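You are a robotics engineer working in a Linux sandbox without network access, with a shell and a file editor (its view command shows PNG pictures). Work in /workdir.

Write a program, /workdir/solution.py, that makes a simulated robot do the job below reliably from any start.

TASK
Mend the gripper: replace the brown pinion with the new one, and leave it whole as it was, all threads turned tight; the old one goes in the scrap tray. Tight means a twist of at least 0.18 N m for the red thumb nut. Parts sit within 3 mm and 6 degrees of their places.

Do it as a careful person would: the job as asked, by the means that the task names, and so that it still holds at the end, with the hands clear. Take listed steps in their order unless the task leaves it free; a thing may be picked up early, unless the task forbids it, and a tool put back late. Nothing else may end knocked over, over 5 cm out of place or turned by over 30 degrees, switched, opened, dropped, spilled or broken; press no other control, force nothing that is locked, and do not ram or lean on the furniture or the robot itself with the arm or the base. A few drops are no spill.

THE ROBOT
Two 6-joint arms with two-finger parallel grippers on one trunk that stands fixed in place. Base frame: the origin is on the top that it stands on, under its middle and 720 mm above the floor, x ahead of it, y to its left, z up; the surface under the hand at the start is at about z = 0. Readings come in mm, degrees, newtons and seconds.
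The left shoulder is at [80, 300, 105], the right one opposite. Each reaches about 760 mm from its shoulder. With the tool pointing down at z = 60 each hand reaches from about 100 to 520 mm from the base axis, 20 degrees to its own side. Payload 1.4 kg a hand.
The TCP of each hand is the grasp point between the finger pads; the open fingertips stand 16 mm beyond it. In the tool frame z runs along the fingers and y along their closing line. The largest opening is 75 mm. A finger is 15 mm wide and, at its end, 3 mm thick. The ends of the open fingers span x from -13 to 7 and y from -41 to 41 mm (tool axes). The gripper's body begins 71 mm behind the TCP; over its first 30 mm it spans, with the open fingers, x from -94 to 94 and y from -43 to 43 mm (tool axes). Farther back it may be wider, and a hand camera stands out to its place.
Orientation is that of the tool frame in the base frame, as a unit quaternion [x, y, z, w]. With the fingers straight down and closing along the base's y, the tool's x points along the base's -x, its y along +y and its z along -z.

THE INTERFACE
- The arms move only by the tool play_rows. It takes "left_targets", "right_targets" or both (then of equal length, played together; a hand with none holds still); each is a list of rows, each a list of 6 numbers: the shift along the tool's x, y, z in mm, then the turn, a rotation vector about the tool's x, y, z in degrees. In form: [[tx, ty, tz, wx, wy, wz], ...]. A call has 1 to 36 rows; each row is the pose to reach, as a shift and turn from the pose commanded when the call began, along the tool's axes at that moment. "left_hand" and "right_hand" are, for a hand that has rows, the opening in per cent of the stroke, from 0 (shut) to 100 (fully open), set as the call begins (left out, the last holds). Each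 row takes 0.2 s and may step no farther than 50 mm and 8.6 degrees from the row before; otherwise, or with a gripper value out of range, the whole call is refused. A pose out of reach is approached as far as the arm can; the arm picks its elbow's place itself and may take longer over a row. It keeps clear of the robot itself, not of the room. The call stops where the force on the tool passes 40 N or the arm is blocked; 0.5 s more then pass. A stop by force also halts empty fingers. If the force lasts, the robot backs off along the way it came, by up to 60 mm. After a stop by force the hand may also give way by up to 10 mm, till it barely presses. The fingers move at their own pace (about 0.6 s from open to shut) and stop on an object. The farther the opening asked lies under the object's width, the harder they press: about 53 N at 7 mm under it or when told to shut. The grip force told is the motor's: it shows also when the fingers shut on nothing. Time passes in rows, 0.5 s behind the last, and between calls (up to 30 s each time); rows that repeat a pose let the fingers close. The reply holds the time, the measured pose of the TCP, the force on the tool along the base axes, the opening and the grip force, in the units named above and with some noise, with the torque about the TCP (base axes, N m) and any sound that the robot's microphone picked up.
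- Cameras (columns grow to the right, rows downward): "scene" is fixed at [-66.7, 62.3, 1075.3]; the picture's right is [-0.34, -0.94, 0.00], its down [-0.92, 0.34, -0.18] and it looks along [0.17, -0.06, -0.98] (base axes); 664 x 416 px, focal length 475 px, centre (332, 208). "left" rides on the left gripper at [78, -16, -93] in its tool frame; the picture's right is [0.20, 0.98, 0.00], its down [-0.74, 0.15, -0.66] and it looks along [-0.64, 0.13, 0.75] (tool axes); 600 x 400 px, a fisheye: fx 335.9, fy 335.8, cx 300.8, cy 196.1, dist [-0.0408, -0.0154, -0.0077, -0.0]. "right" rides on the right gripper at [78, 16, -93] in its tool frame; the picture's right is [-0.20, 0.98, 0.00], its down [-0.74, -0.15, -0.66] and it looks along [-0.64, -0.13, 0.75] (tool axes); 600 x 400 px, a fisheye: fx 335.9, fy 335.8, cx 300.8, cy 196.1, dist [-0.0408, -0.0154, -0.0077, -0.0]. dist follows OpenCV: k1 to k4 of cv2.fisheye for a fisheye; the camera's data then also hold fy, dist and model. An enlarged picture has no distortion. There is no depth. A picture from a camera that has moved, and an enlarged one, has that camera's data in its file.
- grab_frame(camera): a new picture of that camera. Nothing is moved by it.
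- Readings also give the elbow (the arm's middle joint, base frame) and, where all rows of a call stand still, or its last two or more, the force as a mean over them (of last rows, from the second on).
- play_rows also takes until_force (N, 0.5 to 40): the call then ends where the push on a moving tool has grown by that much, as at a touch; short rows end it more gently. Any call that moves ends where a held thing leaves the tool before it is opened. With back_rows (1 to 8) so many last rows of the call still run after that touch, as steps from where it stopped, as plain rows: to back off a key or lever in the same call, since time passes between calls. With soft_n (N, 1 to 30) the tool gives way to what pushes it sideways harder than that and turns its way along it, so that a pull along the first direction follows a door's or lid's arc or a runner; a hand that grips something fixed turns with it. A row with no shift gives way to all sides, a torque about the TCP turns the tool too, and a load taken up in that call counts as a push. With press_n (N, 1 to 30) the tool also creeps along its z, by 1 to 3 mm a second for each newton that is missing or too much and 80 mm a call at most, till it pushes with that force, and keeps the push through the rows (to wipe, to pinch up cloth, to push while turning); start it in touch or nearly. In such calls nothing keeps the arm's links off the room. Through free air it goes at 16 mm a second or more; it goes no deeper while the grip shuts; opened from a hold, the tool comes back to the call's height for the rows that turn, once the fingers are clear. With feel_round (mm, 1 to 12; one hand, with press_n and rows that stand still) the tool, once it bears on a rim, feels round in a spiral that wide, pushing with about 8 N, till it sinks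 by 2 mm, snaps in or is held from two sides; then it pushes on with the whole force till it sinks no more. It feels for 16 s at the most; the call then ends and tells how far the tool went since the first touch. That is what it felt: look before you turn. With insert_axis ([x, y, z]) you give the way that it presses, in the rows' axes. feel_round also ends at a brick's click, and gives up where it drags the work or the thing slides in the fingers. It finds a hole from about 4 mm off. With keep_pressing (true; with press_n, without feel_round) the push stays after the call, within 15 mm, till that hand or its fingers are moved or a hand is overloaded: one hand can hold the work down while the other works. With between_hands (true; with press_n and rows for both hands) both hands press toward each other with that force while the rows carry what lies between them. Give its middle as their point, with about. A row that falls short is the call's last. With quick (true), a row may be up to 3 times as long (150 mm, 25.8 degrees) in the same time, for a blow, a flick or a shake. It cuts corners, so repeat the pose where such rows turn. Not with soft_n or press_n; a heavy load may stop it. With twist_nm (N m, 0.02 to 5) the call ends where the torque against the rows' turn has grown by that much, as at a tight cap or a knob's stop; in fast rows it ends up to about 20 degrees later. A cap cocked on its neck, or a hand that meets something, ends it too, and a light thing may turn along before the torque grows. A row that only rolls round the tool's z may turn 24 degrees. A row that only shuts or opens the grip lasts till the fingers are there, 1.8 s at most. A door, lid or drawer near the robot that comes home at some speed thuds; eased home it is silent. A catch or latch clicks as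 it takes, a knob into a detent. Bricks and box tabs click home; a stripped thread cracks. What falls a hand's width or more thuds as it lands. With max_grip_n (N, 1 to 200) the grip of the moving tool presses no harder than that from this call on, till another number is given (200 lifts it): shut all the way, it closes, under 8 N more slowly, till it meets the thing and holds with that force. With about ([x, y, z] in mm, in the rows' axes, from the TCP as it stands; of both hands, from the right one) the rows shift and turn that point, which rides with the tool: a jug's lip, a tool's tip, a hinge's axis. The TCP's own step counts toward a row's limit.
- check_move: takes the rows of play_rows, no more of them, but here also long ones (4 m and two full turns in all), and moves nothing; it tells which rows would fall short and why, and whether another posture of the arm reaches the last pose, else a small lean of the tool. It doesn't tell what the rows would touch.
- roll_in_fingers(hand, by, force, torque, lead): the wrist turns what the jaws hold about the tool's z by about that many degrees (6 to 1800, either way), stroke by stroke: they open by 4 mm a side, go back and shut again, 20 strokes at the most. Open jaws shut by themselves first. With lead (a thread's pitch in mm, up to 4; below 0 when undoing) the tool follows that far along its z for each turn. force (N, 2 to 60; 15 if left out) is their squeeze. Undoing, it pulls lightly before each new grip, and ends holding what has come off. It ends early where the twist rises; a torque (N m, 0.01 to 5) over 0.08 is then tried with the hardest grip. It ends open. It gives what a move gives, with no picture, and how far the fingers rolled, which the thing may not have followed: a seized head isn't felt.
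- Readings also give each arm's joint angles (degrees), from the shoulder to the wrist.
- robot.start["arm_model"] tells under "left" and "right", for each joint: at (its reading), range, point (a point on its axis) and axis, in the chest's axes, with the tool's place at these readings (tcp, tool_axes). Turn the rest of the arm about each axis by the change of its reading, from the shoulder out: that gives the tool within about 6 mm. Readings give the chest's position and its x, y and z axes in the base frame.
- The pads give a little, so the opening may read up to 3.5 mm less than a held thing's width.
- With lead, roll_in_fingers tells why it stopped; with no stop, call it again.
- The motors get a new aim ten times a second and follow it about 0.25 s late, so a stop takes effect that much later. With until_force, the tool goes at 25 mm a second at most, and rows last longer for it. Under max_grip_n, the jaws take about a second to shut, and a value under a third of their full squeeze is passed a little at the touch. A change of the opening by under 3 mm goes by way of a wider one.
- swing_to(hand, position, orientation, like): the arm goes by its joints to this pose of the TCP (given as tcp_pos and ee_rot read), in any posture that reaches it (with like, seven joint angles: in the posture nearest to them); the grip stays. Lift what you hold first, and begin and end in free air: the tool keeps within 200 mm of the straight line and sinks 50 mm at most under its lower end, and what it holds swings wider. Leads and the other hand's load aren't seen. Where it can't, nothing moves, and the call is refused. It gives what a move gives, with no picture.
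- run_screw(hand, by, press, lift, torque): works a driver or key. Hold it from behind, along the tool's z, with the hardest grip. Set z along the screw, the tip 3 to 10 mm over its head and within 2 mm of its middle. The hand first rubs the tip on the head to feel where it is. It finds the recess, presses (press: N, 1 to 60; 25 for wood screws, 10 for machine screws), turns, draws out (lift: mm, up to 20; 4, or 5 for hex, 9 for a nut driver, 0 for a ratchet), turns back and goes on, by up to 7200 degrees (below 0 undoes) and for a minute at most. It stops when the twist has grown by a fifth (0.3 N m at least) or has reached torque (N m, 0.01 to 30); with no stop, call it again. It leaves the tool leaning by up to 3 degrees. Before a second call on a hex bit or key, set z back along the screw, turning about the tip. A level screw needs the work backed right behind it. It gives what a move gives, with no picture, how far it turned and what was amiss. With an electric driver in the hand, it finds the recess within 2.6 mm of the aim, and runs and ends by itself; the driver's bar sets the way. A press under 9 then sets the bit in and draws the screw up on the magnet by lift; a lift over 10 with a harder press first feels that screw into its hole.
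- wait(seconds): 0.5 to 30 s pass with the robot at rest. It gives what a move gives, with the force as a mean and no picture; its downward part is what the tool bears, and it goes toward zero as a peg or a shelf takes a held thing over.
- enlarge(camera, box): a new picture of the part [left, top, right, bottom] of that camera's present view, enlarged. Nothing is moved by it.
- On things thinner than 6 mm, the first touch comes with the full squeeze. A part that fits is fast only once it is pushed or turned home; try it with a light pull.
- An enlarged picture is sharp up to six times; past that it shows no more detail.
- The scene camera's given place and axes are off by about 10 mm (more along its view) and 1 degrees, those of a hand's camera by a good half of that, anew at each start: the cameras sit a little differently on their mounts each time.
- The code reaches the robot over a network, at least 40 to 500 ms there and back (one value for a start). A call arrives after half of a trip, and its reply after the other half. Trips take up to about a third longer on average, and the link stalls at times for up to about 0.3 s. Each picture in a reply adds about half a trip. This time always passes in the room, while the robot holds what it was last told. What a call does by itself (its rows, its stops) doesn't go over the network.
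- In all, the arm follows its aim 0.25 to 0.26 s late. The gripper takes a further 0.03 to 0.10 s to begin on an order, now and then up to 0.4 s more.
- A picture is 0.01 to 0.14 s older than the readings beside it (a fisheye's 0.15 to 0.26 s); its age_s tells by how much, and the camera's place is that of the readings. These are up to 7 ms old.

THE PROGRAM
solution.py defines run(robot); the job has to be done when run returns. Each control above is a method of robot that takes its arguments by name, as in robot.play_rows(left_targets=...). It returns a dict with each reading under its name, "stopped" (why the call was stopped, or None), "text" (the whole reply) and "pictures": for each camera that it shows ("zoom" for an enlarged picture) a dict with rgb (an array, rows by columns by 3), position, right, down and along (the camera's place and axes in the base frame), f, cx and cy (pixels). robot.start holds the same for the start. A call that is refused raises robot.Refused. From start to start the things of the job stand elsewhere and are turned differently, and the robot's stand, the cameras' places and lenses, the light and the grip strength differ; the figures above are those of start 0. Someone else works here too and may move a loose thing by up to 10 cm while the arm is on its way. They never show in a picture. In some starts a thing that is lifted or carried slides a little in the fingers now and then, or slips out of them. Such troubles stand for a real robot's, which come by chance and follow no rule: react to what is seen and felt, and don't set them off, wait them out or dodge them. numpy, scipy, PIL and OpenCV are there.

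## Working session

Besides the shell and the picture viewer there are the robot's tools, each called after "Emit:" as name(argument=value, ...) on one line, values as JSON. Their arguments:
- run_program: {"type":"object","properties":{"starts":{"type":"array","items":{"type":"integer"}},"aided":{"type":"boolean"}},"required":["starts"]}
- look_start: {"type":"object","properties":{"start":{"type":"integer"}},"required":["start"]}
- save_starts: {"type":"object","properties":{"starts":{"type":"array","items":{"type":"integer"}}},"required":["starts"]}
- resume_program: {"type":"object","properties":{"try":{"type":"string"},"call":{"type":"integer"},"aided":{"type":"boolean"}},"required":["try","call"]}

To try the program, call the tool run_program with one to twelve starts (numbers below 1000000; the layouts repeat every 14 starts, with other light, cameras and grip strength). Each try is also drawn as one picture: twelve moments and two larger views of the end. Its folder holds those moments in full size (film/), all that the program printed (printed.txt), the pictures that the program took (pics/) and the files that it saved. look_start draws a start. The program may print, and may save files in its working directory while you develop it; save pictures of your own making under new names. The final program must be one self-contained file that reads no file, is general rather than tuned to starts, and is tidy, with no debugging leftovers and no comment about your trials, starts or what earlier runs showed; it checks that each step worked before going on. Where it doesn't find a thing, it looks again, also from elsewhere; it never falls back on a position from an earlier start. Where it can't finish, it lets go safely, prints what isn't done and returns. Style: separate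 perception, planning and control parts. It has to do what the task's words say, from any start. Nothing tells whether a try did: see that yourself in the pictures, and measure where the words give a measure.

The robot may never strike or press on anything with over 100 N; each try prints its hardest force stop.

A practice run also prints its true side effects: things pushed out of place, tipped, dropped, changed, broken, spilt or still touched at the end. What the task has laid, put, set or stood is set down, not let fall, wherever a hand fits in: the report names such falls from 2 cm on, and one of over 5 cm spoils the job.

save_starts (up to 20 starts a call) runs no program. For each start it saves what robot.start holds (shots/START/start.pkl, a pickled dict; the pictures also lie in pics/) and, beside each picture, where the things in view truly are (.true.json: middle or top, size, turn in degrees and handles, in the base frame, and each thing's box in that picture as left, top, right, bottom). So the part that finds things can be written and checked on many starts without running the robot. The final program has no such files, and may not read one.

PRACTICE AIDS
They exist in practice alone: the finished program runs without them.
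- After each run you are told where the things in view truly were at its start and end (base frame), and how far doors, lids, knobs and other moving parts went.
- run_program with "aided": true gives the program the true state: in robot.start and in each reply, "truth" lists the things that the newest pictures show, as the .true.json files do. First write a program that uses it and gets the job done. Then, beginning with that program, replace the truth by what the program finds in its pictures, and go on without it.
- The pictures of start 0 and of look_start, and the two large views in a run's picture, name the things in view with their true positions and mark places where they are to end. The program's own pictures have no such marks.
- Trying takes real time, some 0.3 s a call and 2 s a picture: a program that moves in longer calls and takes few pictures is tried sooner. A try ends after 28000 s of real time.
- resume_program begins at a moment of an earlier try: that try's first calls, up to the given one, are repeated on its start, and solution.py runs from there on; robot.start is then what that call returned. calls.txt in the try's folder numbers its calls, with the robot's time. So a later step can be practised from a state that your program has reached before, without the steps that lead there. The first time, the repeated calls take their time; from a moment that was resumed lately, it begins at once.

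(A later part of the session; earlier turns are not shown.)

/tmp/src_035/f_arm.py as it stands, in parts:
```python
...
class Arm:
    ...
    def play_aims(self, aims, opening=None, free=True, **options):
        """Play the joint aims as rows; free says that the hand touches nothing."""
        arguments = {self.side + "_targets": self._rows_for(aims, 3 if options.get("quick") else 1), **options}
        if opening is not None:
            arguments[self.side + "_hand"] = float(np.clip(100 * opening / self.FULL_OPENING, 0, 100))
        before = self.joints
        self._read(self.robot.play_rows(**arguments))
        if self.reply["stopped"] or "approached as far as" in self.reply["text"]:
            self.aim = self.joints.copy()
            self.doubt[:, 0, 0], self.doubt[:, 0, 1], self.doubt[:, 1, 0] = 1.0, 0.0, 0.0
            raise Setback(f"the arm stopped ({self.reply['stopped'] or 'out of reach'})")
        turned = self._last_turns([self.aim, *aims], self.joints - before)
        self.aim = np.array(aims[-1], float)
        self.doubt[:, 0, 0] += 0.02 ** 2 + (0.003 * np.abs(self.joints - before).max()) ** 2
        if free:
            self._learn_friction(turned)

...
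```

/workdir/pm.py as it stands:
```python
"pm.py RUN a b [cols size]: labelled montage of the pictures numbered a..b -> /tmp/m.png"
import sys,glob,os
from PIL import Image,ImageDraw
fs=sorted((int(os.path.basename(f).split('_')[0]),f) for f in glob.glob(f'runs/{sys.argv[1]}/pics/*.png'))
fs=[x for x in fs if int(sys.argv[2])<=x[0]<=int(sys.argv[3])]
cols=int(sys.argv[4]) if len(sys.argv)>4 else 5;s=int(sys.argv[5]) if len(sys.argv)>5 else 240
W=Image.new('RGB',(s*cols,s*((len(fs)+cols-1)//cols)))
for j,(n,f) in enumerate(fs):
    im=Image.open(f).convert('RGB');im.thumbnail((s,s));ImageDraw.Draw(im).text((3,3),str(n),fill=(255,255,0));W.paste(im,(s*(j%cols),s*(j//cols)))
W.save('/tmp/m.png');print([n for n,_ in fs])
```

View /workdir/runs/035_start124/film.png

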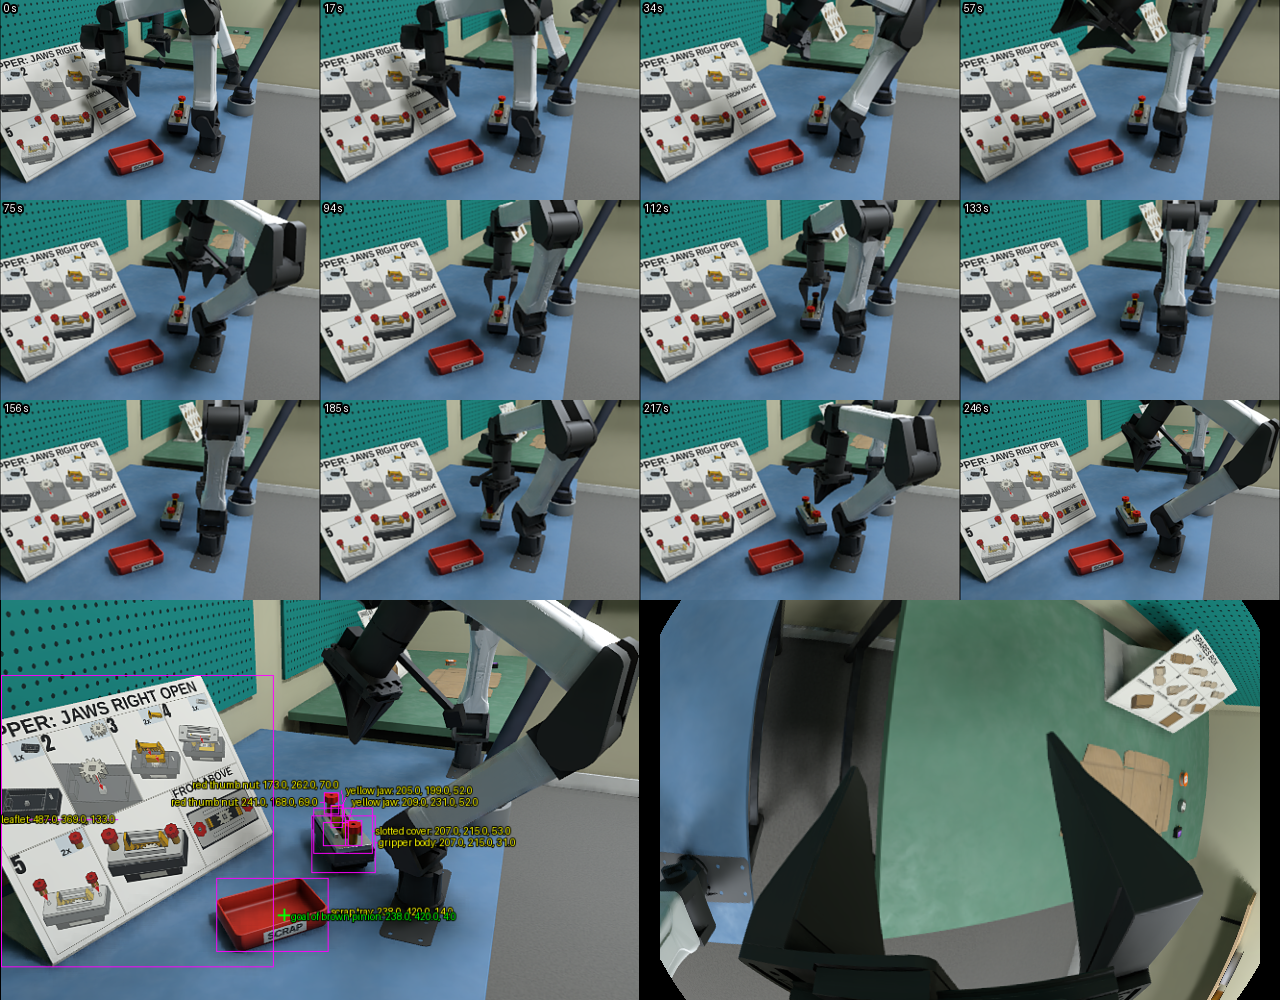

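```bash
cd /workdir && cat src/h_looking.py src/e_finding.py
```

```text
from g_planning import *  # DEV
from harness import trace  # DEV


# =============================================================================
# Control: looking with the hand's camera
# =============================================================================

class Eye:
    """Takes the pictures and keeps the site up to date with what they show."""

    GOOD, SURE = 0.52, 0.68     # scores: the least of a shape that is truly there, and one that no wrong fit gets
    HIGH_UP, OTHER_WAY = (-30.0, 100, 84, 62, 90), (-20.0, 95, 80, 118, -90)     # all joints but the first

    def __init__(self, arm, site):
        self.arm, self.site = arm, site

    def whole(self):
        arm = self.arm
        return Sight(arm.snap(), arm.calibration, arm.joints, arm.play, arm.opening)

    def sweep(self, stance=HIGH_UP, bearings=(0, 35, -35, -70, -105, -140)):
        """Look down on the bench from high up, all round the arm's foot."""
        arm, sights = self.arm, []
        for bearing in bearings:
            arm.swing(np.array([bearing, *stance], float))
            sights.append(self.whole())
            trace(self, sights[-1].view, 'sweep', sight=sights[-1])  # DEV
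        return sights

    def screen(self, without=None):
        """All that may hide a thing, in the camera's frame."""
        arm, held = self.arm, self.site.held
        shape = hand_shape(arm.opening)
        if held not in (None, without):
            shape = shape + held.shape.placed(held.in_hand)
        shape = shape.placed(arm.tool)
        for other in self.site.standing(without):
            if np.linalg.norm(other.corners.mean(0)[:2] - arm.tool[:2, 3]) < 160:
                shape = shape + other
        return shape.placed(inverse(arm.camera))

    def check_fingers(self, opening):
        """Learn where the camera sits on the hand; False if the fingers don't show clearly."""
        arm = self.arm
        arm.grip(opening)
        arm.pause()
        fingers = finger_shape(arm.opening)
        view = arm.snap(apply(arm.tool, fingers.corners[fingers.corners[:, 2] > -30] * (1, 1.2, 1) + (8, 0, 0)))
        placed = inverse(arm.calibration.mount())
        fit = max((fit_shape(view, fingers, placed @ flat(x, y, z), spread=(9, 9, 9, 0.7, 0.7, 0.7),
                             reaches=(30, 20, 14, 10, 7, 5, 3, 2, 2))
                   for x in (-8, 0, 8) for y in (-8, 0, 8) for z in (-6, 6)), key=lambda fit: fit.score)
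        trace(self, view, 'fingers', [(fingers, fit)])  # DEV
        if fit.score > 0.75:
            arm.calibration.learn_fingers(fit)
        return fit.score > 0.75

    def traces(self, part, view):
        arm = self.arm
        hand = hand_shape(arm.opening).placed(inverse(arm.calibration.mount()))
        return Traces(self.site, part, view, arm.camera, hand)

    def fit_anyhow(self, part, screen):
        """Fit a loose part that may have tumbled, in the last picture; None if it leaves no trace there."""
        site, traces, to_camera = self.site, self.traces(part, self.view), inverse(self.arm.camera)
        camera, (x, y, z) = self.arm.camera[:3, 3], apply(part.pose, part.kind.middle)
        behind = camera + (camera[2] - part.kind.middle[2]) / max(camera[2] - z, 30) * ((x, y, z) - camera)
        place, guesses = traces.place(flat(*behind), 60), []
        if place is not None:
            middle, drop = apply(to_camera @ place, (0, 0, part.kind.middle[2])), camera[2] - part.kind.middle[2]
            for ground in (0, 20, 45, 65) if distance(place, site.body.pose) < 140 else (0, 15):
                guesses += traces.guesses(middle * (1 - ground / drop))
        if distance(part.pose, site.body.pose) < 50 + abs(part.seat[0, 3]):
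            for height in np.arange(0, part.kind.catches[0] + 8, 6):
                over_seat = to_camera @ site.body.pose @ flat(z=height) @ part.seat
                guesses += search_shape(self.view, part.shape, over_seat, screen, 15, (-10, 0, 10), 2)
        return traces.fit(guesses, screen) if guesses else None

    def close_look(self, thing, span=14.0, again=False):
        """Measure a thing that is about where it is thought to be; False if it isn't there."""
        arm, site, kind, shape = self.arm, self.site, thing.kind, self.site.shape_of(thing)
        corners = apply(thing.pose, shape.corners)
        self.view = view = arm.snap(np.vstack([corners + (x, y, 0) for x, y in circle(span, count=4)]))
        screen = self.screen(thing)
        turns = (0, 15, 30) if kind is NUT else (-10, -5, 0, 5, 10)
        fit = identify(view, kind, shape, inverse(arm.camera) @ thing.pose, screen, span, turns, (8, 8, 5, 2, 2, 8))
        trace(self, view, 'close ' + thing.name, [(shape, fit)], thing.pose)  # DEV
        if thing.seat is None:
            merit = fit.score * min(fit.count / 30, 1)
        else:
            merit = merit_of(view, kind, fit, screen)
            other = self.fit_anyhow(thing, screen) if merit < self.SURE else None
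            if other is not None and merit_of(view, kind, other, screen) > max(merit, self.GOOD + 0.02) + 0.03:
                fit, merit = other, merit_of(view, kind, other, screen)
                trace(self, view, 'anyhow ' + thing.name, [(shape, fit)], thing.pose)  # DEV
        note('   merit %.2f colour %.2f' % (merit, colour_share(view, kind, fit.placed, screen)))  # DEV
        if merit < self.GOOD:
            return False
        thing.pose = kind.nearest(self.grounded(thing, fit, screen, again), thing.pose)
        if thing is site.body and site.home is None:
            site.home = thing.pose
        return True

    def grounded(self, thing, fit, screen, again):
        """The pose from a fit, made surer by what the thing rests on; a level one also tells the arm's errors."""
        arm, site, shape = self.arm, self.site, self.site.shape_of(thing)
        seen, level = arm.camera @ fit.placed, None
        floor = TRAY_FLOOR if thing.seat is not None and site.in_tray(seen[:3, 3]) else 0
        if tilt_of(seen) < 10 and (floor or thing is site.tray):
            level = flat(z=floor) @ levelled(seen)
        elif thing is site.body or (tilt_of(seen) < 10 and seen[2, 3] < 22):
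            level = arm.calibration.learn_thing(arm.joints, arm.play, fit, 1 if thing is site.body else 5, again)
        if level is not None:
            spread, prior = (5, 5, 1, 0.3, 0.3, 5), inverse(arm.camera) @ level
            return arm.camera @ fit_shape(self.view, shape, fit.placed, screen, spread, prior, (2, 2)).placed
        gap, sight = apply(seen, shape.corners)[:, 2].min() - floor, seen[:3, 3] - arm.camera[:3, 3]
        return pose(-sight * gap / sight[2]) @ seen if gap < 5 else seen

    def measure_fitted(self, part):
        """Measure, in the last picture, how a part sits in the gripper; False if it isn't there."""
        body = inverse(self.arm.camera) @ self.site.body.pose
        screen = self.screen(part)
        if part.kind is NUT:
            for slack in (0.15, 0.7):
                fit = max((fit_shape(self.view, part.shape, body @ part.seat @ flat(0, 0, rise, turn), screen,
                                     (slack, slack, 2, 2 * slack, 2 * slack, 15), reaches=(5, 3.5, 2.5, 2))
                           for rise in np.arange(0, 8, 1.2) for turn in (0, 15, 30)), key=lambda fit: fit.score)
                if fit.score > self.GOOD + 0.1:
                    break
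        else:
            fit = locate_shape(self.view, part.shape, body @ part.fitted, screen, 3, (0,), (2, 2, 3, 2, 2, 8))
            off = six(inverse(body @ part.seat) @ fit.placed)
            if abs(off[2]) < 1.8 and np.abs(off[3:5]).max() < 3.5:     # it is down, which tells its depth
                fit = fit_shape(self.view, part.shape, fit.placed, screen, (3, 3, 0.15, 0.4, 0.4, 8),
                                body @ part.seat @ flat(*off[:2], 0, off[5]), (2, 2))
        trace(self, self.view, 'fitted ' + part.name, [(part.shape, fit)], self.site.body.pose @ part.seat)  # DEV
        if fit.score < self.GOOD:
            return False
        part.fitted = inverse(body) @ fit.placed
        return True

    def measure_held(self, part, fresh=True):
        """Measure how a part sits in the fingers; False if it doesn't show there."""
        arm = self.arm
        if fresh:
            self.view = arm.snap(apply(arm.tool @ part.in_hand, part.shape.corners * 1.2))
        mount = arm.calibration.mount()
        screen = hand_shape(arm.opening + 1).placed(inverse(mount))
        turns, spread = (-15, 0, 15) if part.kind is NUT else (-5, 0, 5), (3, 3, 3, 3, 3, 6)
        fit = locate_shape(self.view, part.shape, inverse(mount) @ part.in_hand, screen, 5, turns, spread)
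        trace(self, self.view, 'held ' + part.name, [(part.shape, fit)], arm.tool @ part.in_hand)  # DEV
        if fit.score < self.GOOD + 0.05:    # it may have slid or swung
            guesses = [inverse(mount) @ pose((0, 0, PAD + sunk), (0, swung, 0)) @ flat(z=-PAD) @ part.in_hand
                       for sunk in (0, 4) for swung in (0, 10, -10, 22, -22)]
            fits = [locate_shape(self.view, part.shape, guess, screen, 5, turns, spread) for guess in guesses]
            traces = self.traces(part, self.view)
            fits.append(traces.fit(traces.guesses(apply(guesses[0], part.kind.middle)), screen))
            fit = max([fit] + [other for other in fits if self.between_pads(part, mount @ other.placed)],
                      key=lambda other: other.score * min(other.count / 40, 1))
            trace(self, self.view, 'slid ' + part.name, [(part.shape, fit)], arm.tool @ part.in_hand)  # DEV
        if fit.score >= self.GOOD:
            part.in_hand = part.kind.nearest(mount @ fit.placed, part.in_hand)
        return fit.score >= self.GOOD

    def between_pads(self, part, in_hand):
        """Whether a part in this pose would be held by both fingertips."""
        points = apply(in_hand, part.kind.filling)
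        pads = [(0, side * self.arm.opening / 2, PAD - 3) for side in (1, -1)]
        return all(np.linalg.norm(points - pad, axis=1).min() < 11 for pad in pads)

    def track_body(self, without=None, fresh=True):
        """Bring the gripper's pose up to date from what shows of it; False if that isn't where it was."""
        arm, body, shape = self.arm, self.site.body, self.site.assembly(without)
        if fresh:
            points, held = apply(body.pose, shape.corners[shape.corners[:, 2] > 20]), self.site.held
            if held:
                points = np.vstack([points, apply(arm.tool @ held.in_hand, held.shape.corners)])
            self.view = arm.snap(points)
        screen = self.screen(body)
        if without is not None and without.fitted is not None:
            screen = screen + without.shape.placed(inverse(arm.camera) @ body.pose @ without.fitted)
        for span, turns, least in ((4, (-2, 0, 2), self.GOOD - 0.07), (16, range(-15, 16, 3), self.GOOD)):
            fit = locate_shape(self.view, shape, inverse(arm.camera) @ body.pose, screen, span, turns,
                               spread=(2, 2, 1, 0.4, 0.4, 2))
            trace(self, self.view, 'track', [(shape, fit)], body.pose)  # DEV
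            if fit.score >= least and fit.count >= 40:
                body.pose = arm.camera @ fit.placed
                return True
        return False
from d_kinematics import *  # DEV
from harness import note, tstr  # DEV


# =============================================================================
# Perception: what stands where on the bench
# =============================================================================

def morphed(mask, operation, size):
    return cv2.morphologyEx(mask, operation, np.ones((size, size), np.uint8))


def patches(view, camera, colour, height, size):
    """Level poses, long side along x, of the patches of a colour that have about this size at this height."""
    mask = morphed(view.mask(colour).astype(np.uint8), cv2.MORPH_CLOSE, 3)
    if colour == "dark":    # the blurred outline of any light thing passes for dark
        mask = morphed(mask, cv2.MORPH_OPEN, 7)
    found = []
    for outline in cv2.findContours(mask, cv2.RETR_EXTERNAL, cv2.CHAIN_APPROX_NONE)[0]:
        rays = view.rays(outline[:, 0]) @ camera[:3, :3].T
        if len(rays) < 16 or rays[:, 2].max() > -0.3:
            continue
        points = camera[:2, 3] + rays[:, :2] * (height - camera[2, 3]) / rays[:, 2:]
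        (x, y), sides, angle = cv2.minAreaRect(points.astype(np.float32))
        shares = np.sort(sides)[::-1] / size
        if shares.min() > 0.65 and shares.max() < 1.6:
            found.append(flat(x, y, 0, angle + 90 * (sides[1] > sides[0])))
    return found


def guesses_by_colour(view, camera, kind):
    """Where things of a kind may stand, each with the turns that are worth trying."""
    turns = {NUT: (0, 15, 30), NEW_PINION: range(0, 30, 10), OLD_PINION: range(0, 30, 10)}.get(kind, (-6, 0, 6))
    middle = flat(*-(kind.shape.corners.max(0) + kind.shape.corners.min(0))[:2] / 2)
    found = [patch for colour in kind.colours for patch in patches(view, camera, colour, kind.face, kind.size)]
    if kind is JAW:
        return [(patch @ flat(yaw=turn) @ middle, range(-40, 41, 10)) for patch in found for turn in range(0, 360, 90)]
    return [(patch, turns) for patch in found]


def guesses_by_nuts(view, camera):
    """Where the whole gripper may stand, from pairs of red nuts."""
    spots = [patch[:2, 3] for patch in patches(view, camera, "red", COVER_TOP + NUT.face, NUT.size)]
    return [(flat(*(a + b) / 2, 0, np.degrees(np.arctan2(*(a - b)[::-1]))), (-4, 0, 4))
            for i, a in enumerate(spots) for b in spots[:i] if abs(np.linalg.norm(a - b) - 2 * STUD_X) < 22]


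def guesses_nearby(view, camera, shape, last, screen):
    """Where a thing that has no colour of its own may have been pushed to."""
    found = search_shape(view, shape, inverse(camera) @ levelled(last), screen, 120, range(-90, 90, 9), most=3)
    return [(levelled(camera @ placed), (-4, 0, 4)) for placed in found]


def colour_share(view, kind, placed, screen):
    """How much of what should show of a thing has its colour."""
    points = apply(placed, kind.filling[:300])
    points = points[view.contains(view.project(points)) & ~screen.hides(np.zeros(3), points)]
    return float(np.any([view.shows(colour, points) for colour in kind.tints], 0).mean()) if len(points) else 0.0


def merit_of(view, kind, fit, screen):
    """A fit's score, marked down where little of the thing shows, or little of its colour."""
    whole = len(open_edges(view, kind.shape, fit.placed)[0])
    return fit.score * min(fit.count / max(0.45 * whole, 30), colour_share(view, kind, fit.placed, screen) / 0.45, 1)


def identify(view, kind, shape, placed, screen, span, turns, spread):
    """Locate a shape; of a pinion's teeth, tell which way the square hole lies."""
    fit = locate_shape(view, shape, placed, screen, span, turns, spread)
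    if kind in (OLD_PINION, NEW_PINION):
        turned = [fit_shape(view, shape, fit.placed @ flat(yaw=turn), screen, spread, reaches=(3, 2, 2))
< truncated lines 262-289 >
...pose = None                            # in the base frame, while it stands by itself
        self.width = kind.width                     # between the fingers, as it was last gripped
        self.grip = next(iter(kind.grips), None)    # with which it goes into the gripper, or comes out
        self.done = False

    @property
    def shape(self):
        return self.kind.shape


class Site:
    """The things of the job, and a map of what the hand has to keep clear of."""

    CELL, ORIGIN, CELLS = 5.0, np.array([-400.0, -1000.0]), (260, 400)
    DOUBT = 25.0        # how far off an arm may see things before it is calibrated
    STEEPEST = 1.9      # whatever isn't known may rise this steeply from the edge of the bare bench

    def __init__(self):
        self.body, self.tray = Thing("gripper", BODY), Thing("scrap tray", TRAY)
        self.old = Thing("brown pinion", OLD_PINION, flat(z=FLOOR))
        self.new = Thing("new pinion", NEW_PINION, flat(z=FLOOR), seated=False)
        self.jaws = [Thing("jaw", JAW, flat(0, 0, FLOOR, yaw)) for yaw in (0, 180)]
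        self.cover = Thing("cover", COVER, flat(z=COVER_FOOT))
        self.nuts = [Thing("thumb nut", NUT, flat(x, 0, COVER_TOP)) for x in (STUD_X, -STUD_X)]
        self.parts = [self.old, self.new, *self.jaws, self.cover, *self.nuts]
        self.home = None    # where the gripper stood when it was last found
        self.leaflet = None
        self.bare = np.zeros(self.CELLS, bool)
        self.grid = np.stack(np.indices(self.CELLS), -1) * self.CELL + self.ORIGIN

    @property
    def held(self):
        return next((part for part in self.parts if part.in_hand is not None), None)

    def assembly(self, without=None):
        """The body and the parts that are in it, as one shape."""
        return sum((part.shape.placed(part.fitted) for part in self.parts
                    if part.fitted is not None and part is not without), self.body.shape)

    def shape_of(self, thing):
        return self.assembly() if thing is self.body else thing.shape

    def pose_of(self, thing):
        return thing.pose if thing.fitted is None else self.body.pose @ thing.fitted

    def in_tray(self, points, margin=0.0):
        """Which points lie over the tray."""
        if self.tray.pose is None:
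            return np.zeros(np.shape(points)[:-1], bool)
        offsets = np.abs(apply(inverse(self.tray.pose), points)[..., :2])
        return (offsets < TRAY.shape.corners.max(0)[:2] + margin).all(-1)

    def strays(self):
        """The loose parts that don't stand upright on the bench, the topmost first."""
        loose = [part for part in self.parts if part.pose is not None and not part.done]
        return sorted((part for part in loose if tilt_of(part.pose) > 10 or part.pose[2, 3] > 3),
                      key=lambda part: -apply(part.pose, part.kind.middle)[2])

    def standing(self, without=None):
        """The shapes, in the base frame, of all that stands on the bench."""
        return [(self.assembly(without) if thing is self.body else thing.shape).placed(thing.pose)
                for thing in (self.body, self.tray, *self.parts) if thing.pose is not None and thing is not without]

    def cells(self, points):
        index = np.round((np.asarray(points)[..., :2] - self.ORIGIN) / self.CELL).astype(int)
        return tuple(np.moveaxis(np.clip(index, 0, np.array(self.CELLS) - 1), -1, 0))

    def _cover(self, layer, points, value):
        hull = cv2.convexHull(np.stack(self.cells(points)[::-1], 1).astype(np.int32))
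        np.maximum(layer, cv2.fillConvexPoly(np.zeros_like(layer), hull, value), out=layer)

    def map_bench(self, sights, doubt=0.0):
        """Mark as bare what the sights show so and the ground under the known things, but for a doubtful margin."""
        points = at_height(self.grid.reshape(-1, 2), 0)
        bare = np.zeros(self.CELLS, np.uint8)
        for shape in self.standing():
            self._cover(bare, shape.corners, 1)
        bare = cv2.dilate(bare, self.disc(10 + doubt))
        for sight in sights:
            camera = sight.camera
            near = np.linalg.norm(points - camera[:3, 3], axis=1) < 2 * camera[2, 3]
            seen = sight.view.shows("bench", apply(inverse(camera), points)) & near
            bare |= morphed(seen.reshape(self.CELLS).astype(np.uint8), cv2.MORPH_OPEN, 3)
        self.bare |= cv2.erode(morphed(bare, cv2.MORPH_CLOSE, 3), self.disc(doubt)) > 0

    def find_leaflet(self):
        """Lay the leaflet's footprint in the notch that it leaves in the bare bench behind the gripper."""
        depth, half, _ = LEAFLET.corners.max(0)
        offsets = at_height(np.stack(np.indices((131, 131)), -1).reshape(-1, 2) - 65, 0) * self.CELL
        near = (np.linalg.norm(self.grid - self.body.pose[:2, 3], axis=2) < 450) & (self.grid[..., 0] > 180)
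        found = []
        for yaw in np.arange(-35, 35, 1.5):
            back, across, _ = apply(flat(yaw=-yaw), offsets).T
            within = np.abs(across) < half
            before = within & (-30 < back) & (back < 0)
            pattern = before + np.where(within, -1, 0.3) * ((0 < back) & (back < depth) & (np.abs(across) < half + 30))
            scores = cv2.filter2D(self.bare.astype(np.float32), -1, pattern.reshape(131, 131),
                                  borderType=cv2.BORDER_CONSTANT)
            cell = np.unravel_index(np.argmax(scores * near), self.CELLS)
            found.append((scores[cell] / before.sum(), *self.grid[cell], yaw))
        score, x, y, yaw = max(found)
        note('   leaflet %.2f' % score, x, y, yaw)  # DEV
        self.leaflet = flat(x, y, 0, yaw) @ flat(-6) if score > 0.5 else None

    def disc(self, radius):
        cells = 2 * int(radius / self.CELL) + 1
        return cv2.getStructuringElement(cv2.MORPH_ELLIPSE, (cells, cells))

    def surrounded(self, shape, placed, sight):
        """The share of open ground round a thing; a drawing on the leaflet has little."""
        half = np.abs(shape.corners[:, :2]).max(0) + 20
        ring = circle(1, count=48)
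        ring = apply(placed, at_height(half * ring / np.abs(ring).max(1, keepdims=True), 0))
        shown = sight.view.shows("bench", apply(inverse(sight.camera), ring))
        return float((self.bare[self.cells(ring)] | shown).mean())

    def spot(self, thing, sights, least=0.5):
        """Where the sights show a thing most surely, and with more than the least merit; else None."""
        shape = self.shape_of(thing)
        twins = [self.pose_of(part) for part in self.parts if part.kind is thing.kind and part is not thing
                 and (part.pose is not None or part.fitted is not None)]
        best, most = None, least
        for sight in sights:
            view, camera, screen = sight.view, sight.camera, sight.screen
            guesses = guesses_by_colour(view, camera, thing.kind)
            if thing is self.body:
                guesses += guesses_by_nuts(view, camera)
            if "grey" in thing.kind.colours and thing.pose is not None:
                guesses += guesses_nearby(view, camera, shape, thing.pose, screen)
            for guess, turns in guesses:
                ground = self.surrounded(shape, guess, sight)
                if ground < 0.55 or any(distance(guess, twin) < 22 for twin in twins):
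                    continue
                placed = inverse(camera) @ guess
                fit = identify(view, thing.kind, shape, placed, screen, 8, turns, (10, 10, 10, 3, 3, 8))
                shown = fit.count / max(len(visible_edges(view, shape, fit.placed)[0]), 15)
                merit = fit.score * min(ground / 0.8, shown / 0.8, 1) * view.contains(view.project(fit.placed[:3, 3]))
                note('   spot', thing.name, '%.2f s%.2f n%d g%.2f' % (merit, fit.score, fit.count, ground), (camera @ fit.placed)[:3, 3])  # DEV
                if merit > most:
                    best, most = levelled(camera @ fit.placed), merit
            view.forget()
        if best is not None and thing.seat is not None and self.in_tray(best[:3, 3]):
            best = flat(z=TRAY_FLOOR) @ best
        return best if best is None or thing.pose is None else thing.kind.nearest(best, thing.pose)

    def heights(self, without=None):
        """How high each cell of the bench may be built up."""
        inward = cv2.distanceTransform((~self.bare).astype(np.uint8), cv2.DIST_L2, 5) * self.CELL
        if self.leaflet is not None:
            back, across, _ = apply(inverse(self.leaflet), at_height(self.grid.reshape(-1, 2), 0)).T
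            depth, half, _ = LEAFLET.corners.max(0) + 10
            inward = np.maximum(inward, (back * (back < depth) * (np.abs(across) < half)).reshape(self.CELLS))
        layer = np.minimum(self.STEEPEST * inward, 270).astype(np.float32)
        for shape in self.standing(without):
            top = shape.corners[:, 2].max()
            for level in np.unique(np.minimum(np.ceil(shape.corners[:, 2] / 8) * 8, top)):
                self._cover(layer, shape.corners[shape.corners[:, 2] > level - 8], float(level))
        return layer


class Traces:
    """What a picture shows of a part that may lie anyhow. Points and poses are in the camera's frame."""

    TURNS = Rotation.random(4000, random_state=1).as_matrix().astype(np.float32)

    def __init__(self, site, part, view, camera, hand):
        self.site, self.kind, self.view, self.camera, self.hand = site, part.kind, view, camera, hand
        others = [(thing.kind.tints, thing.shape.placed(site.pose_of(thing)))
                  for thing in (site.body, site.tray, *site.parts)
                  if thing is not part and (thing.pose is not None or thing.fitted is not None)]
        if site.leaflet is not None:    # its lower margin is blank
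            others += [(("grey", "light"), LEAFLET.placed(site.leaflet)),
                       (COLOURS, LEAFLET.placed(site.leaflet @ flat(20, 0, 40)))]
        self.open = cv2.dilate(site.bare.astype(np.uint8), site.disc(0 if "grey" in part.kind.tints else 45)) > 0
        others = [(colours, shape.placed(inverse(camera))) for colours, shape in others]
        self.alike = {colour: sum((shape for colours, shape in others if colour in colours), Shape())
                      for colour in part.kind.tints}

    def evidence(self, points):
        """For each point, how much the picture speaks for (1) or against (-1) the part's being before it."""
        view, eye = self.view, np.zeros(3)
        drop = np.minimum(points @ self.camera[2, :3], -1e-3)
        ground = points * (-self.camera[2, 3] / drop)[:, None]
        values = np.where(view.shows("bench", points), -1.0, -0.1)
        for colour, alike in self.alike.items():
            own = view.shows(colour, points)
            news = self.open[self.site.cells(apply(self.camera, ground[own]))] & ~alike.hides(eye, ground[own], 3.0)
            values[own] = np.maximum(values[own], news)
        return values * (view.contains(view.project(points)) & ~self.hand.hides(eye, points, 1.5))

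    def place(self, last, reach):
        """Where, within reach of its last place, the most of the part shows: a level pose; None if too little does."""
        site, kind = self.site, self.kind
        near = np.linalg.norm(site.grid - last[:2, 3], axis=2) < reach + kind.radius
        found = np.zeros(site.CELLS, np.float32)
        found[near] = self.evidence(apply(inverse(self.camera), at_height(site.grid[near], kind.middle[2]))) > 0
        density = cv2.GaussianBlur(morphed(found, cv2.MORPH_OPEN, 2), (0, 0), 0.6 * kind.radius / site.CELL)
        cell = np.unravel_index(np.argmax(density), site.CELLS)
        note('   traces %.2f' % density[cell], site.grid[cell])  # DEV
        return flat(*site.grid[cell]) if density[cell] > 0.1 else None

    def outlines(self, middle, turns, cells):
        """For each turn, where near middle the part's outline covers the most evidence, and how much that is."""
        kind, frame, far = self.kind, facing(middle, middle), np.linalg.norm(middle)
        cell, half, shift = kind.radius / cells, int(1.2 * cells), 10
        side = 2 * half + 1
        marks = (np.stack(np.indices((side + 2 * shift,) * 2), -1).reshape(-1, 2) - half - shift) * cell
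        field = self.evidence(apply(frame, at_height(marks, 0))).reshape(side + 2 * shift, -1).astype(np.float32)
        windows = np.lib.stride_tricks.sliding_window_view(field, (side, side)).reshape(-1, side * side)
        points, scores = (kind.filling - kind.middle).astype(np.float32), []
        for some in np.array_split(frame[:3, :3].T.astype(np.float32) @ turns, len(turns) // 200 + 1):
            x, y, z = (some @ points.T).transpose(1, 0, 2)
            row, column = (np.clip(np.rint(u * far / (far + z) / cell), -half, half).astype(int) + half for u in (x, y))
            covered = np.zeros((len(some), side * side), np.float32)
            np.put_along_axis(covered, row * side + column, 1, 1)
            scores.append(covered @ windows.T)
        scores = np.vstack(scores)
        shifts = (np.stack(np.unravel_index(scores.argmax(1), (2 * shift + 1,) * 2), 1) - shift) * cell
        poses = np.tile(np.eye(4), (len(turns), 1, 1))
        poses[:, :3, :3], poses[:, :3, 3] = turns, apply(frame, at_height(shifts, 0)) - turns @ kind.middle
        return poses, scores.max(1) * cell ** 2

    def guesses(self, middle, most=10):
        """Poses that are unlike each other and worth a fit, for the part's middle at about that place."""
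        turns = self.TURNS
        if self.kind not in (NUT, JAW):     # of a flat part, the face that shows is taken for the top
            turns = turns[turns[:, :, 2] @ middle < 0]
        poses, scores = self.outlines(middle, turns, 12)
        found = []
        for placed in poses[np.argsort(-scores)[:150]]:
            if all(angle_between(self.kind.nearest(placed, other), other) > 22 for other in found):
                found.append(placed)
            if len(found) == most:
                break
        return found

    def fit(self, guesses, screen):
        """The best fit from these guesses, by its edges and its colour."""
        view, kind = self.view, self.kind
        stencil, fits = view.stencil(kind.tints), []
        for placed in guesses:
            fits.append(fit_shape(view, kind.shape, placed, screen, (8,) * 6))
            for reaches in ((40, 25), (16, 10, 7)):
                outline = contour(view, kind.shape, placed, screen)
                placed = fit_shape(stencil, outline, placed, spread=(25,) * 6, reaches=reaches).placed
            fits.append(fit_shape(view, kind.shape, placed, screen, (8,) * 6))
        fits.sort(key=lambda fit: merit_of(view, kind, fit, screen))
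        fits = [identify(view, kind, kind.shape, fit.placed, screen, 3, (-15, 0, 15), (6, 6, 6, 8, 8, 8))
                for fit in fits[-3:]]
        return max(fits, key=lambda fit: merit_of(view, kind, fit, screen))
```

```bash
cd /workdir && sed -n 140,246p runs/035_start124/calls.txt | grep -v check_move | tr '\n' ';' | sed 's/play_rows/p/g; s/ s / /g'; echo; ls runs/035_start124/pics | grep png | tr '\n' ' '; cat src/f_arm.py | sed -n 1,250p
```

```text
142 203.2 p;151 204.5 enlarge;152 205.4 enlarge;153 206.2 grab_frame;159 209.6 enlarge;185 213.8 enlarge;191 215.4 enlarge;217 219.5 enlarge;223 221.3 enlarge;
000_left.png 000_right.png 000_scene.png 004_right.png 006_right.png 009_right.png 011_right.png 013_right.png 016_right.png 024_left.png 026_left.png 029_left.png 031_left.png 033_left.png 036_left.png 048_zoom.png 053_zoom.png 055_zoom.png 059_zoom.png 063_zoom.png 067_zoom.png 071_zoom.png 092_zoom.png 099_zoom.png 102_zoom.png 109_zoom.png 115_zoom.png 127_zoom.png 132_zoom.png 133_zoom.png 147_zoom.png 151_zoom.png 179_zoom.png 180_zoom.png 181_left.png 188_zoom.png 214_zoom.png 220_zoom.png 247_zoom.png 253_zoom.png 279_zoom.png 285_zoom.png 312_zoom.png 318_zoom.png 344_zoom.png 350_zoom.png from e_finding import *  # DEV


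# =============================================================================
# Control: moving one soft arm
# =============================================================================

class Setback(Exception):
    """A step did not work."""


class OutOfReach(Setback):
    """The hand can't get at a thing in any of the ways tried."""


class Arm:
    """Moves one arm to true poses, making up for the friction that holds each joint short of its aim."""

    FULL_OPENING = 75.0
    STIFFNESS = np.radians([80, 80, 80, 10, 10, 10])    # N m for each degree between a joint and its aim
    SCATTER = 0.15      # degrees by which a joint's resting place varies

    def __init__(self, robot, side):
        self.robot, self.side = robot, side
        self.chain = Chain(robot.start, side)
        self.calibration = Calibration(self.chain, side)
        self.lens = View(robot.start["pictures"][side])
        self.joints, self.play = self.chain.rest.copy(), 0.0
        self._read(robot.start)
        self.aim = self.joints.copy()
        self.friction = np.array([0.25, 0.5, 0.55, 0.4, 0.35, 0.42])
        self.doubt = np.tile(np.diag([0.4, 0.08]) ** 2, (6, 1, 1))    # per joint: of aim and friction

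    # ---- readings

    def _set_joints(self, joints):
        self.play = float(np.clip(self.play + (joints[0] - self.joints[0]) / 0.16, -1, 1))
        self.joints = joints

    def _read(self, reply):
        self.reply = reply
        self.opening = reply[self.side + "_gripper_width"]
        joints = np.array(reply[self.side + "_joint angles"])[self.chain.used]
        read = pose(reply[self.side + "_tcp_pos"], Rotation.from_quat(reply[self.side + "_ee_rot"]).as_rotvec(True))
        weight = np.array([12.0, 12, 12, 20, 20, 20])
        jacobian = self.chain.jacobian(joints) * weight[:, None]
        error = difference(read, self.chain.forward(joints)) * weight
        self._set_joints(joints + np.linalg.solve(jacobian.T @ jacobian + 900 * np.eye(6), jacobian.T @ error))

    @property
    def tool(self):
        return self.calibration.tool(self.joints, self.play)

    @property
    def camera(self):
        return self.tool @ self.calibration.mount()

    @property
    def force(self):
        return np.array(self.reply.get(self.side + "_mean force", self.reply[self.side + "_force"]))

    @property
    def squeeze(self):
        return self.reply[self.side + "_gripper_force"]

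    @property
    def twist(self):
        """The torque against a clockwise turn of the hand, less the last joint's friction."""
        return self.reply[self.side + "_ft_torque"][2] - self.friction[5] * self.STIFFNESS[5]

    def gap_to(self, target):
        return float(np.linalg.norm(target[:3, 3] - self.tool[:3, 3]))

    def snap(self, points=None):
        """A picture from the hand's camera: whole, or enlarged round the given points."""
        if points is None:
            picture = self.robot.grab_frame(camera=self.side)["pictures"][self.side]
        else:
            pixels = self.lens.project(apply(inverse(self.camera), points))
            middle, half = (pixels.max(0) + pixels.min(0)) / 2, np.maximum(np.ptp(pixels, axis=0) / 2 + 6, 65)
            low = np.clip(middle - half, 0, FISHEYE_SIZE - 130)
            high = np.clip(middle + half, low + 130, FISHEYE_SIZE)
            picture = self.robot.enlarge(camera=self.side, box=[int(v) for v in (*low, *high)])["pictures"]["zoom"]
        view = View(picture)
        joints = self.chain.solve(view.given @ inverse(CAMERA_MOUNT[self.side]), self.joints)
        if joints is not None:
            self._set_joints(joints)
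        return view

    # ---- single calls

    def joints_for(self, target, near=None):
        return self.chain.solve(target, near, self.calibration.tool)

    def can_follow(self, path):
        """How many of these joint readings the robot would reach, one after the other."""
        start = inverse(self.chain.forward(self.aim))
        rows = np.array([six(start @ self.chain.forward(joints)) for joints in path[:36]])
        for last, row in zip(rows, rows[1:]):
            if np.linalg.norm(row[3:] - last[3:]) > 180:    # past half a turn, go on the same way round
                row[3:] -= 360 * unit(row[3:])
        reply = self.robot.check_move(**{self.side + "_targets": rows.tolist()})
        verdict = reply.get(self.side + " hand would fall short")
        return int(re.search(r"\d+", verdict)[0]) - 1 if verdict else len(path)

    def _rows_for(self, aims, pace):
        """Rows that lead through the aims, with more put in where a step would be too long."""
        start, rows, last = inverse(self.chain.forward(self.aim)), [], self.aim
        for aim in aims:
            step = difference(self.chain.forward(aim), self.chain.forward(last)) / pace
            count = int(max(np.linalg.norm(step[:3]) / 45, np.linalg.norm(step[3:]) / 8)) + 1
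            rows += [six(start @ self.chain.forward(last + (aim - last) * (i + 1) / count)) for i in range(count)]
            last = aim
        return np.array(rows).tolist()

    def play_aims(self, aims, opening=None, free=True, **options):
        """Play the joint aims as rows; free says that the hand touches nothing."""
        arguments = {self.side + "_targets": self._rows_for(aims, 3 if options.get("quick") else 1), **options}
        if opening is not None:
            arguments[self.side + "_hand"] = float(np.clip(100 * opening / self.FULL_OPENING, 0, 100))
        before = self.joints
        self._read(self.robot.play_rows(**arguments))
        if self.reply["stopped"] or "approached as far as" in self.reply["text"]:
            self.aim = self.joints.copy()
            self.doubt[:, 0, 0], self.doubt[:, 0, 1], self.doubt[:, 1, 0] = 1.0, 0.0, 0.0
            raise Setback(f"the arm stopped ({self.reply['stopped'] or 'out of reach'})")
        turned = self._last_turns([self.aim, *aims], self.joints - before)
        self.aim = np.array(aims[-1], float)
        self.doubt[:, 0, 0] += 0.02 ** 2 + (0.003 * np.abs(self.joints - before).max()) ** 2
        if free:
            self._learn_friction(turned)

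    def _last_turns(self, aims, moved):
        """How far each joint has turned since it last reversed."""
        run, reversed_ = np.zeros(6), np.zeros(6, bool)
        for step in np.diff(aims, axis=0):
            reverses = run * step < 0
            run, reversed_ = np.where(reverses, step, run + step), reversed_ | reverses
        return np.where(reversed_, np.sign(run) * np.maximum(np.abs(run) - 2 * self.friction - 0.2, 0), moved)

    def _learn_friction(self, moved):
        """A joint that has turned rests short of its aim by its friction, which tells of both."""
        for i in np.flatnonzero(np.abs(moved) > 0.15):
            slope = np.array([1.0, -np.sign(moved[i])])
            gain = self.doubt[i] @ slope / (slope @ self.doubt[i] @ slope + self.SCATTER ** 2)
            surprise = self.joints[i] - slope @ (self.aim[i], self.friction[i])
            self.aim[i] += gain[0] * surprise
            self.friction[i] += gain[1] * surprise
            self.doubt[i] -= np.outer(gain, slope @ self.doubt[i])

    def pause(self):
        self.play_aims([self.aim] * 2, free=False)

    def grip(self, opening, force=40, expected=None):
        """Set the opening and wait for the fingers, with the aims back on the joints so that none of them creeps."""
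        self.play_aims([self.joints.copy()] * 4, opening, free=False, max_grip_n=force)
        for _ in range(5):
            before = self.opening
            if abs(before - (expected or opening)) < 1.3:
                break
            self.pause()
            if abs(self.opening - before) < 0.3:
                break

    def shut_on(self, width, force=40):
        """Shut the fingers; whether they hold something of about that width."""
        self.grip(0, force, width)
        return self.holds(width, 3.5)

    def holds(self, width, slack=5.0):
        return abs(self.opening - width) < min(slack, 0.7 * width)

    # ---- moves

    def leads(self, path):
        """Aims that draw the joints along a path, each ahead of its joint by the friction."""
        aims, lead, last = [], self.aim - self.joints, self.joints
        for joints in path:
            step = joints - last
            lead = lead + (self.friction * np.sign(step) - lead) * np.clip(np.abs(step) / 0.08, 0, 1)
            aims.append(joints + lead)
            last = joints
        return aims

    def follow(self, path, opening=None, free=True, **options):
        """Go along a path of joint readings, one row each."""
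        for first in range(0, len(path), 24):
            aims = self.leads(path[first:first + 24])
            self.play_aims(aims + aims[-1:], opening, free, **options)
            opening = None

    def line(self, target, step=25.0):
        """Joint readings along the straight line to the target."""
        start, path, joints = self.tool, [], self.joints
        change = six(inverse(start) @ target)
        count = int(np.ceil(max(np.linalg.norm(change[:3]) / step, np.linalg.norm(change[3:]) / 6.5, 1)))
        for i in range(1, count + 1):
            joints = self.joints_for(start @ unsix(change * i / count), joints)
            if not self.chain.within_limits(joints, 1.2):
                raise Setback("a pose was out of reach")
            path.append(joints)
        return path

    def move(self, target, step=25.0, **options):
        self.follow(self.line(target, step), **options)

    def swing(self, goal, **options):
        """Go to joint readings, all joints together."""
        if goal is None:
            raise Setback("a pose was out of reach")
        shares = np.linspace(0, 1, 13)
        poses = [self.chain.forward(self.joints + (goal - self.joints) * share) for share in shares]
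        steps = np.array([difference(a, b) for a, b in zip(poses, poses[1:])])
        count = int(np.ceil(12 * max(np.linalg.norm(steps[:, :3], axis=1).max() / 32,
                                     np.linalg.norm(steps[:, 3:], axis=1).max() / 6.5, 0.05)))
        self.follow([self.joints + (goal - self.joints) * (i + 1) / count for i in range(count)], **options)

    def settle(self, target, point=(0, 0, 0), across=0.4, height=0.8, turn=0.6, tries=8):
        """Nudge few joints at a time till a point of the tool is within these bounds of the target."""
        scale = 1 / np.array([across, across, height, turn, turn, turn])
        for attempt in range(tries + 1):
            error = difference(target, self.tool, point) * scale
            if max(np.linalg.norm(error[:2]), abs(error[2]), np.linalg.norm(error[3:])) < 1:
                return True
            if attempt == tries:
                return False
            step = self._best_nudge(self.chain.jacobian(self.joints, point) * scale[:, None], error)
            slack = np.zeros(6)
            slack[0] = 0.16 * (np.sign(step[0]) - self.play) * (step[0] != 0)
            lead = np.sign(step) * np.maximum(self.friction - 0.08, np.sign(step) * (self.aim - self.joints))
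            self.play_aims([self.joints + step + slack + lead] * 2)

    def _best_nudge(self, jacobian, error):
        """The joint steps that promise the least error, given that every joint that turns adds scatter."""
        best, least = np.zeros(6), np.inf
        for choice in range(1, 64):
            turning = np.array([choice >> i & 1 for i in range(6)], bool)
            part = jacobian[:, turning]
            step = np.linalg.solve(part.T @ part + 0.2 * np.eye(turning.sum()), part.T @ error)
            cost = ((error - part @ step) ** 2).sum() + 0.07 ** 2 * (part ** 2).sum() + 0.2 * step @ step
            if cost < least:
                best, least = np.zeros(6), cost
                best[turning] = step
        return best

    def lean_on(self, joints, force):
        """What to add to the aims so that the fingertips push with a force (N, base axes)."""
        return np.degrees(force @ self.chain.jacobian(joints, (0, 0, 11))[:3]) / 1000 / self.STIFFNESS
```

```bash
cd /workdir && sed -n 72,160p runs/035_start124/calls.txt | grep -v check_move | tr '\n' ';' | sed 's/play_rows/p/g; s/ s / /g'; echo; python pm.py 035_start124 99 220 4 300
```

```text
72 120.2 p;73 120.3 enlarge;76 122.9 p;77 124.9 p;78 126.3 p;79 126.4 enlarge;81 128.4 p;82 128.5 enlarge;83 130.3 p;84 132.0 p;85 133.0 p;86 134.9 p;87 136.6 p;88 136.7 enlarge;90 138.9 p;91 140.4 p;92 141.6 p;93 141.7 enlarge;94 143.6 p;95 145.2 p;96 146.2 p;97 147.4 p;98 148.6 p;99 150.2 p;100 151.7 p;101 152.9 p;102 154.5 p;103 155.6 p;104 155.7 enlarge;106 157.8 p;107 160.6 p;108 160.7 enlarge;109 161.6 enlarge;114 164.2 p;115 165.7 p;116 166.9 p;117 167.9 p;118 169.3 p;119 170.7 p;120 172.0 p;121 173.2 p;122 173.3 enlarge;123 175.3 p;124 176.5 p;125 176.6 enlarge;126 178.5 p;127 179.9 p;128 182.6 p;129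 183.6 p;130 185.0 p;131 189.0 p;132 190.4 p;133 194.3 p;134 195.3 p;135 196.4 p;136 197.8 p;137 198.9 p;138 199.9 p;139 201.5 p;142 203.2 p;151 204.5 enlarge;152 205.4 enlarge;153 206.2 grab_frame;159 209.6 enlarge;
[99, 102, 109, 115, 127, 132, 133, 147, 151, 179, 180, 181, 188, 214, 220]
```

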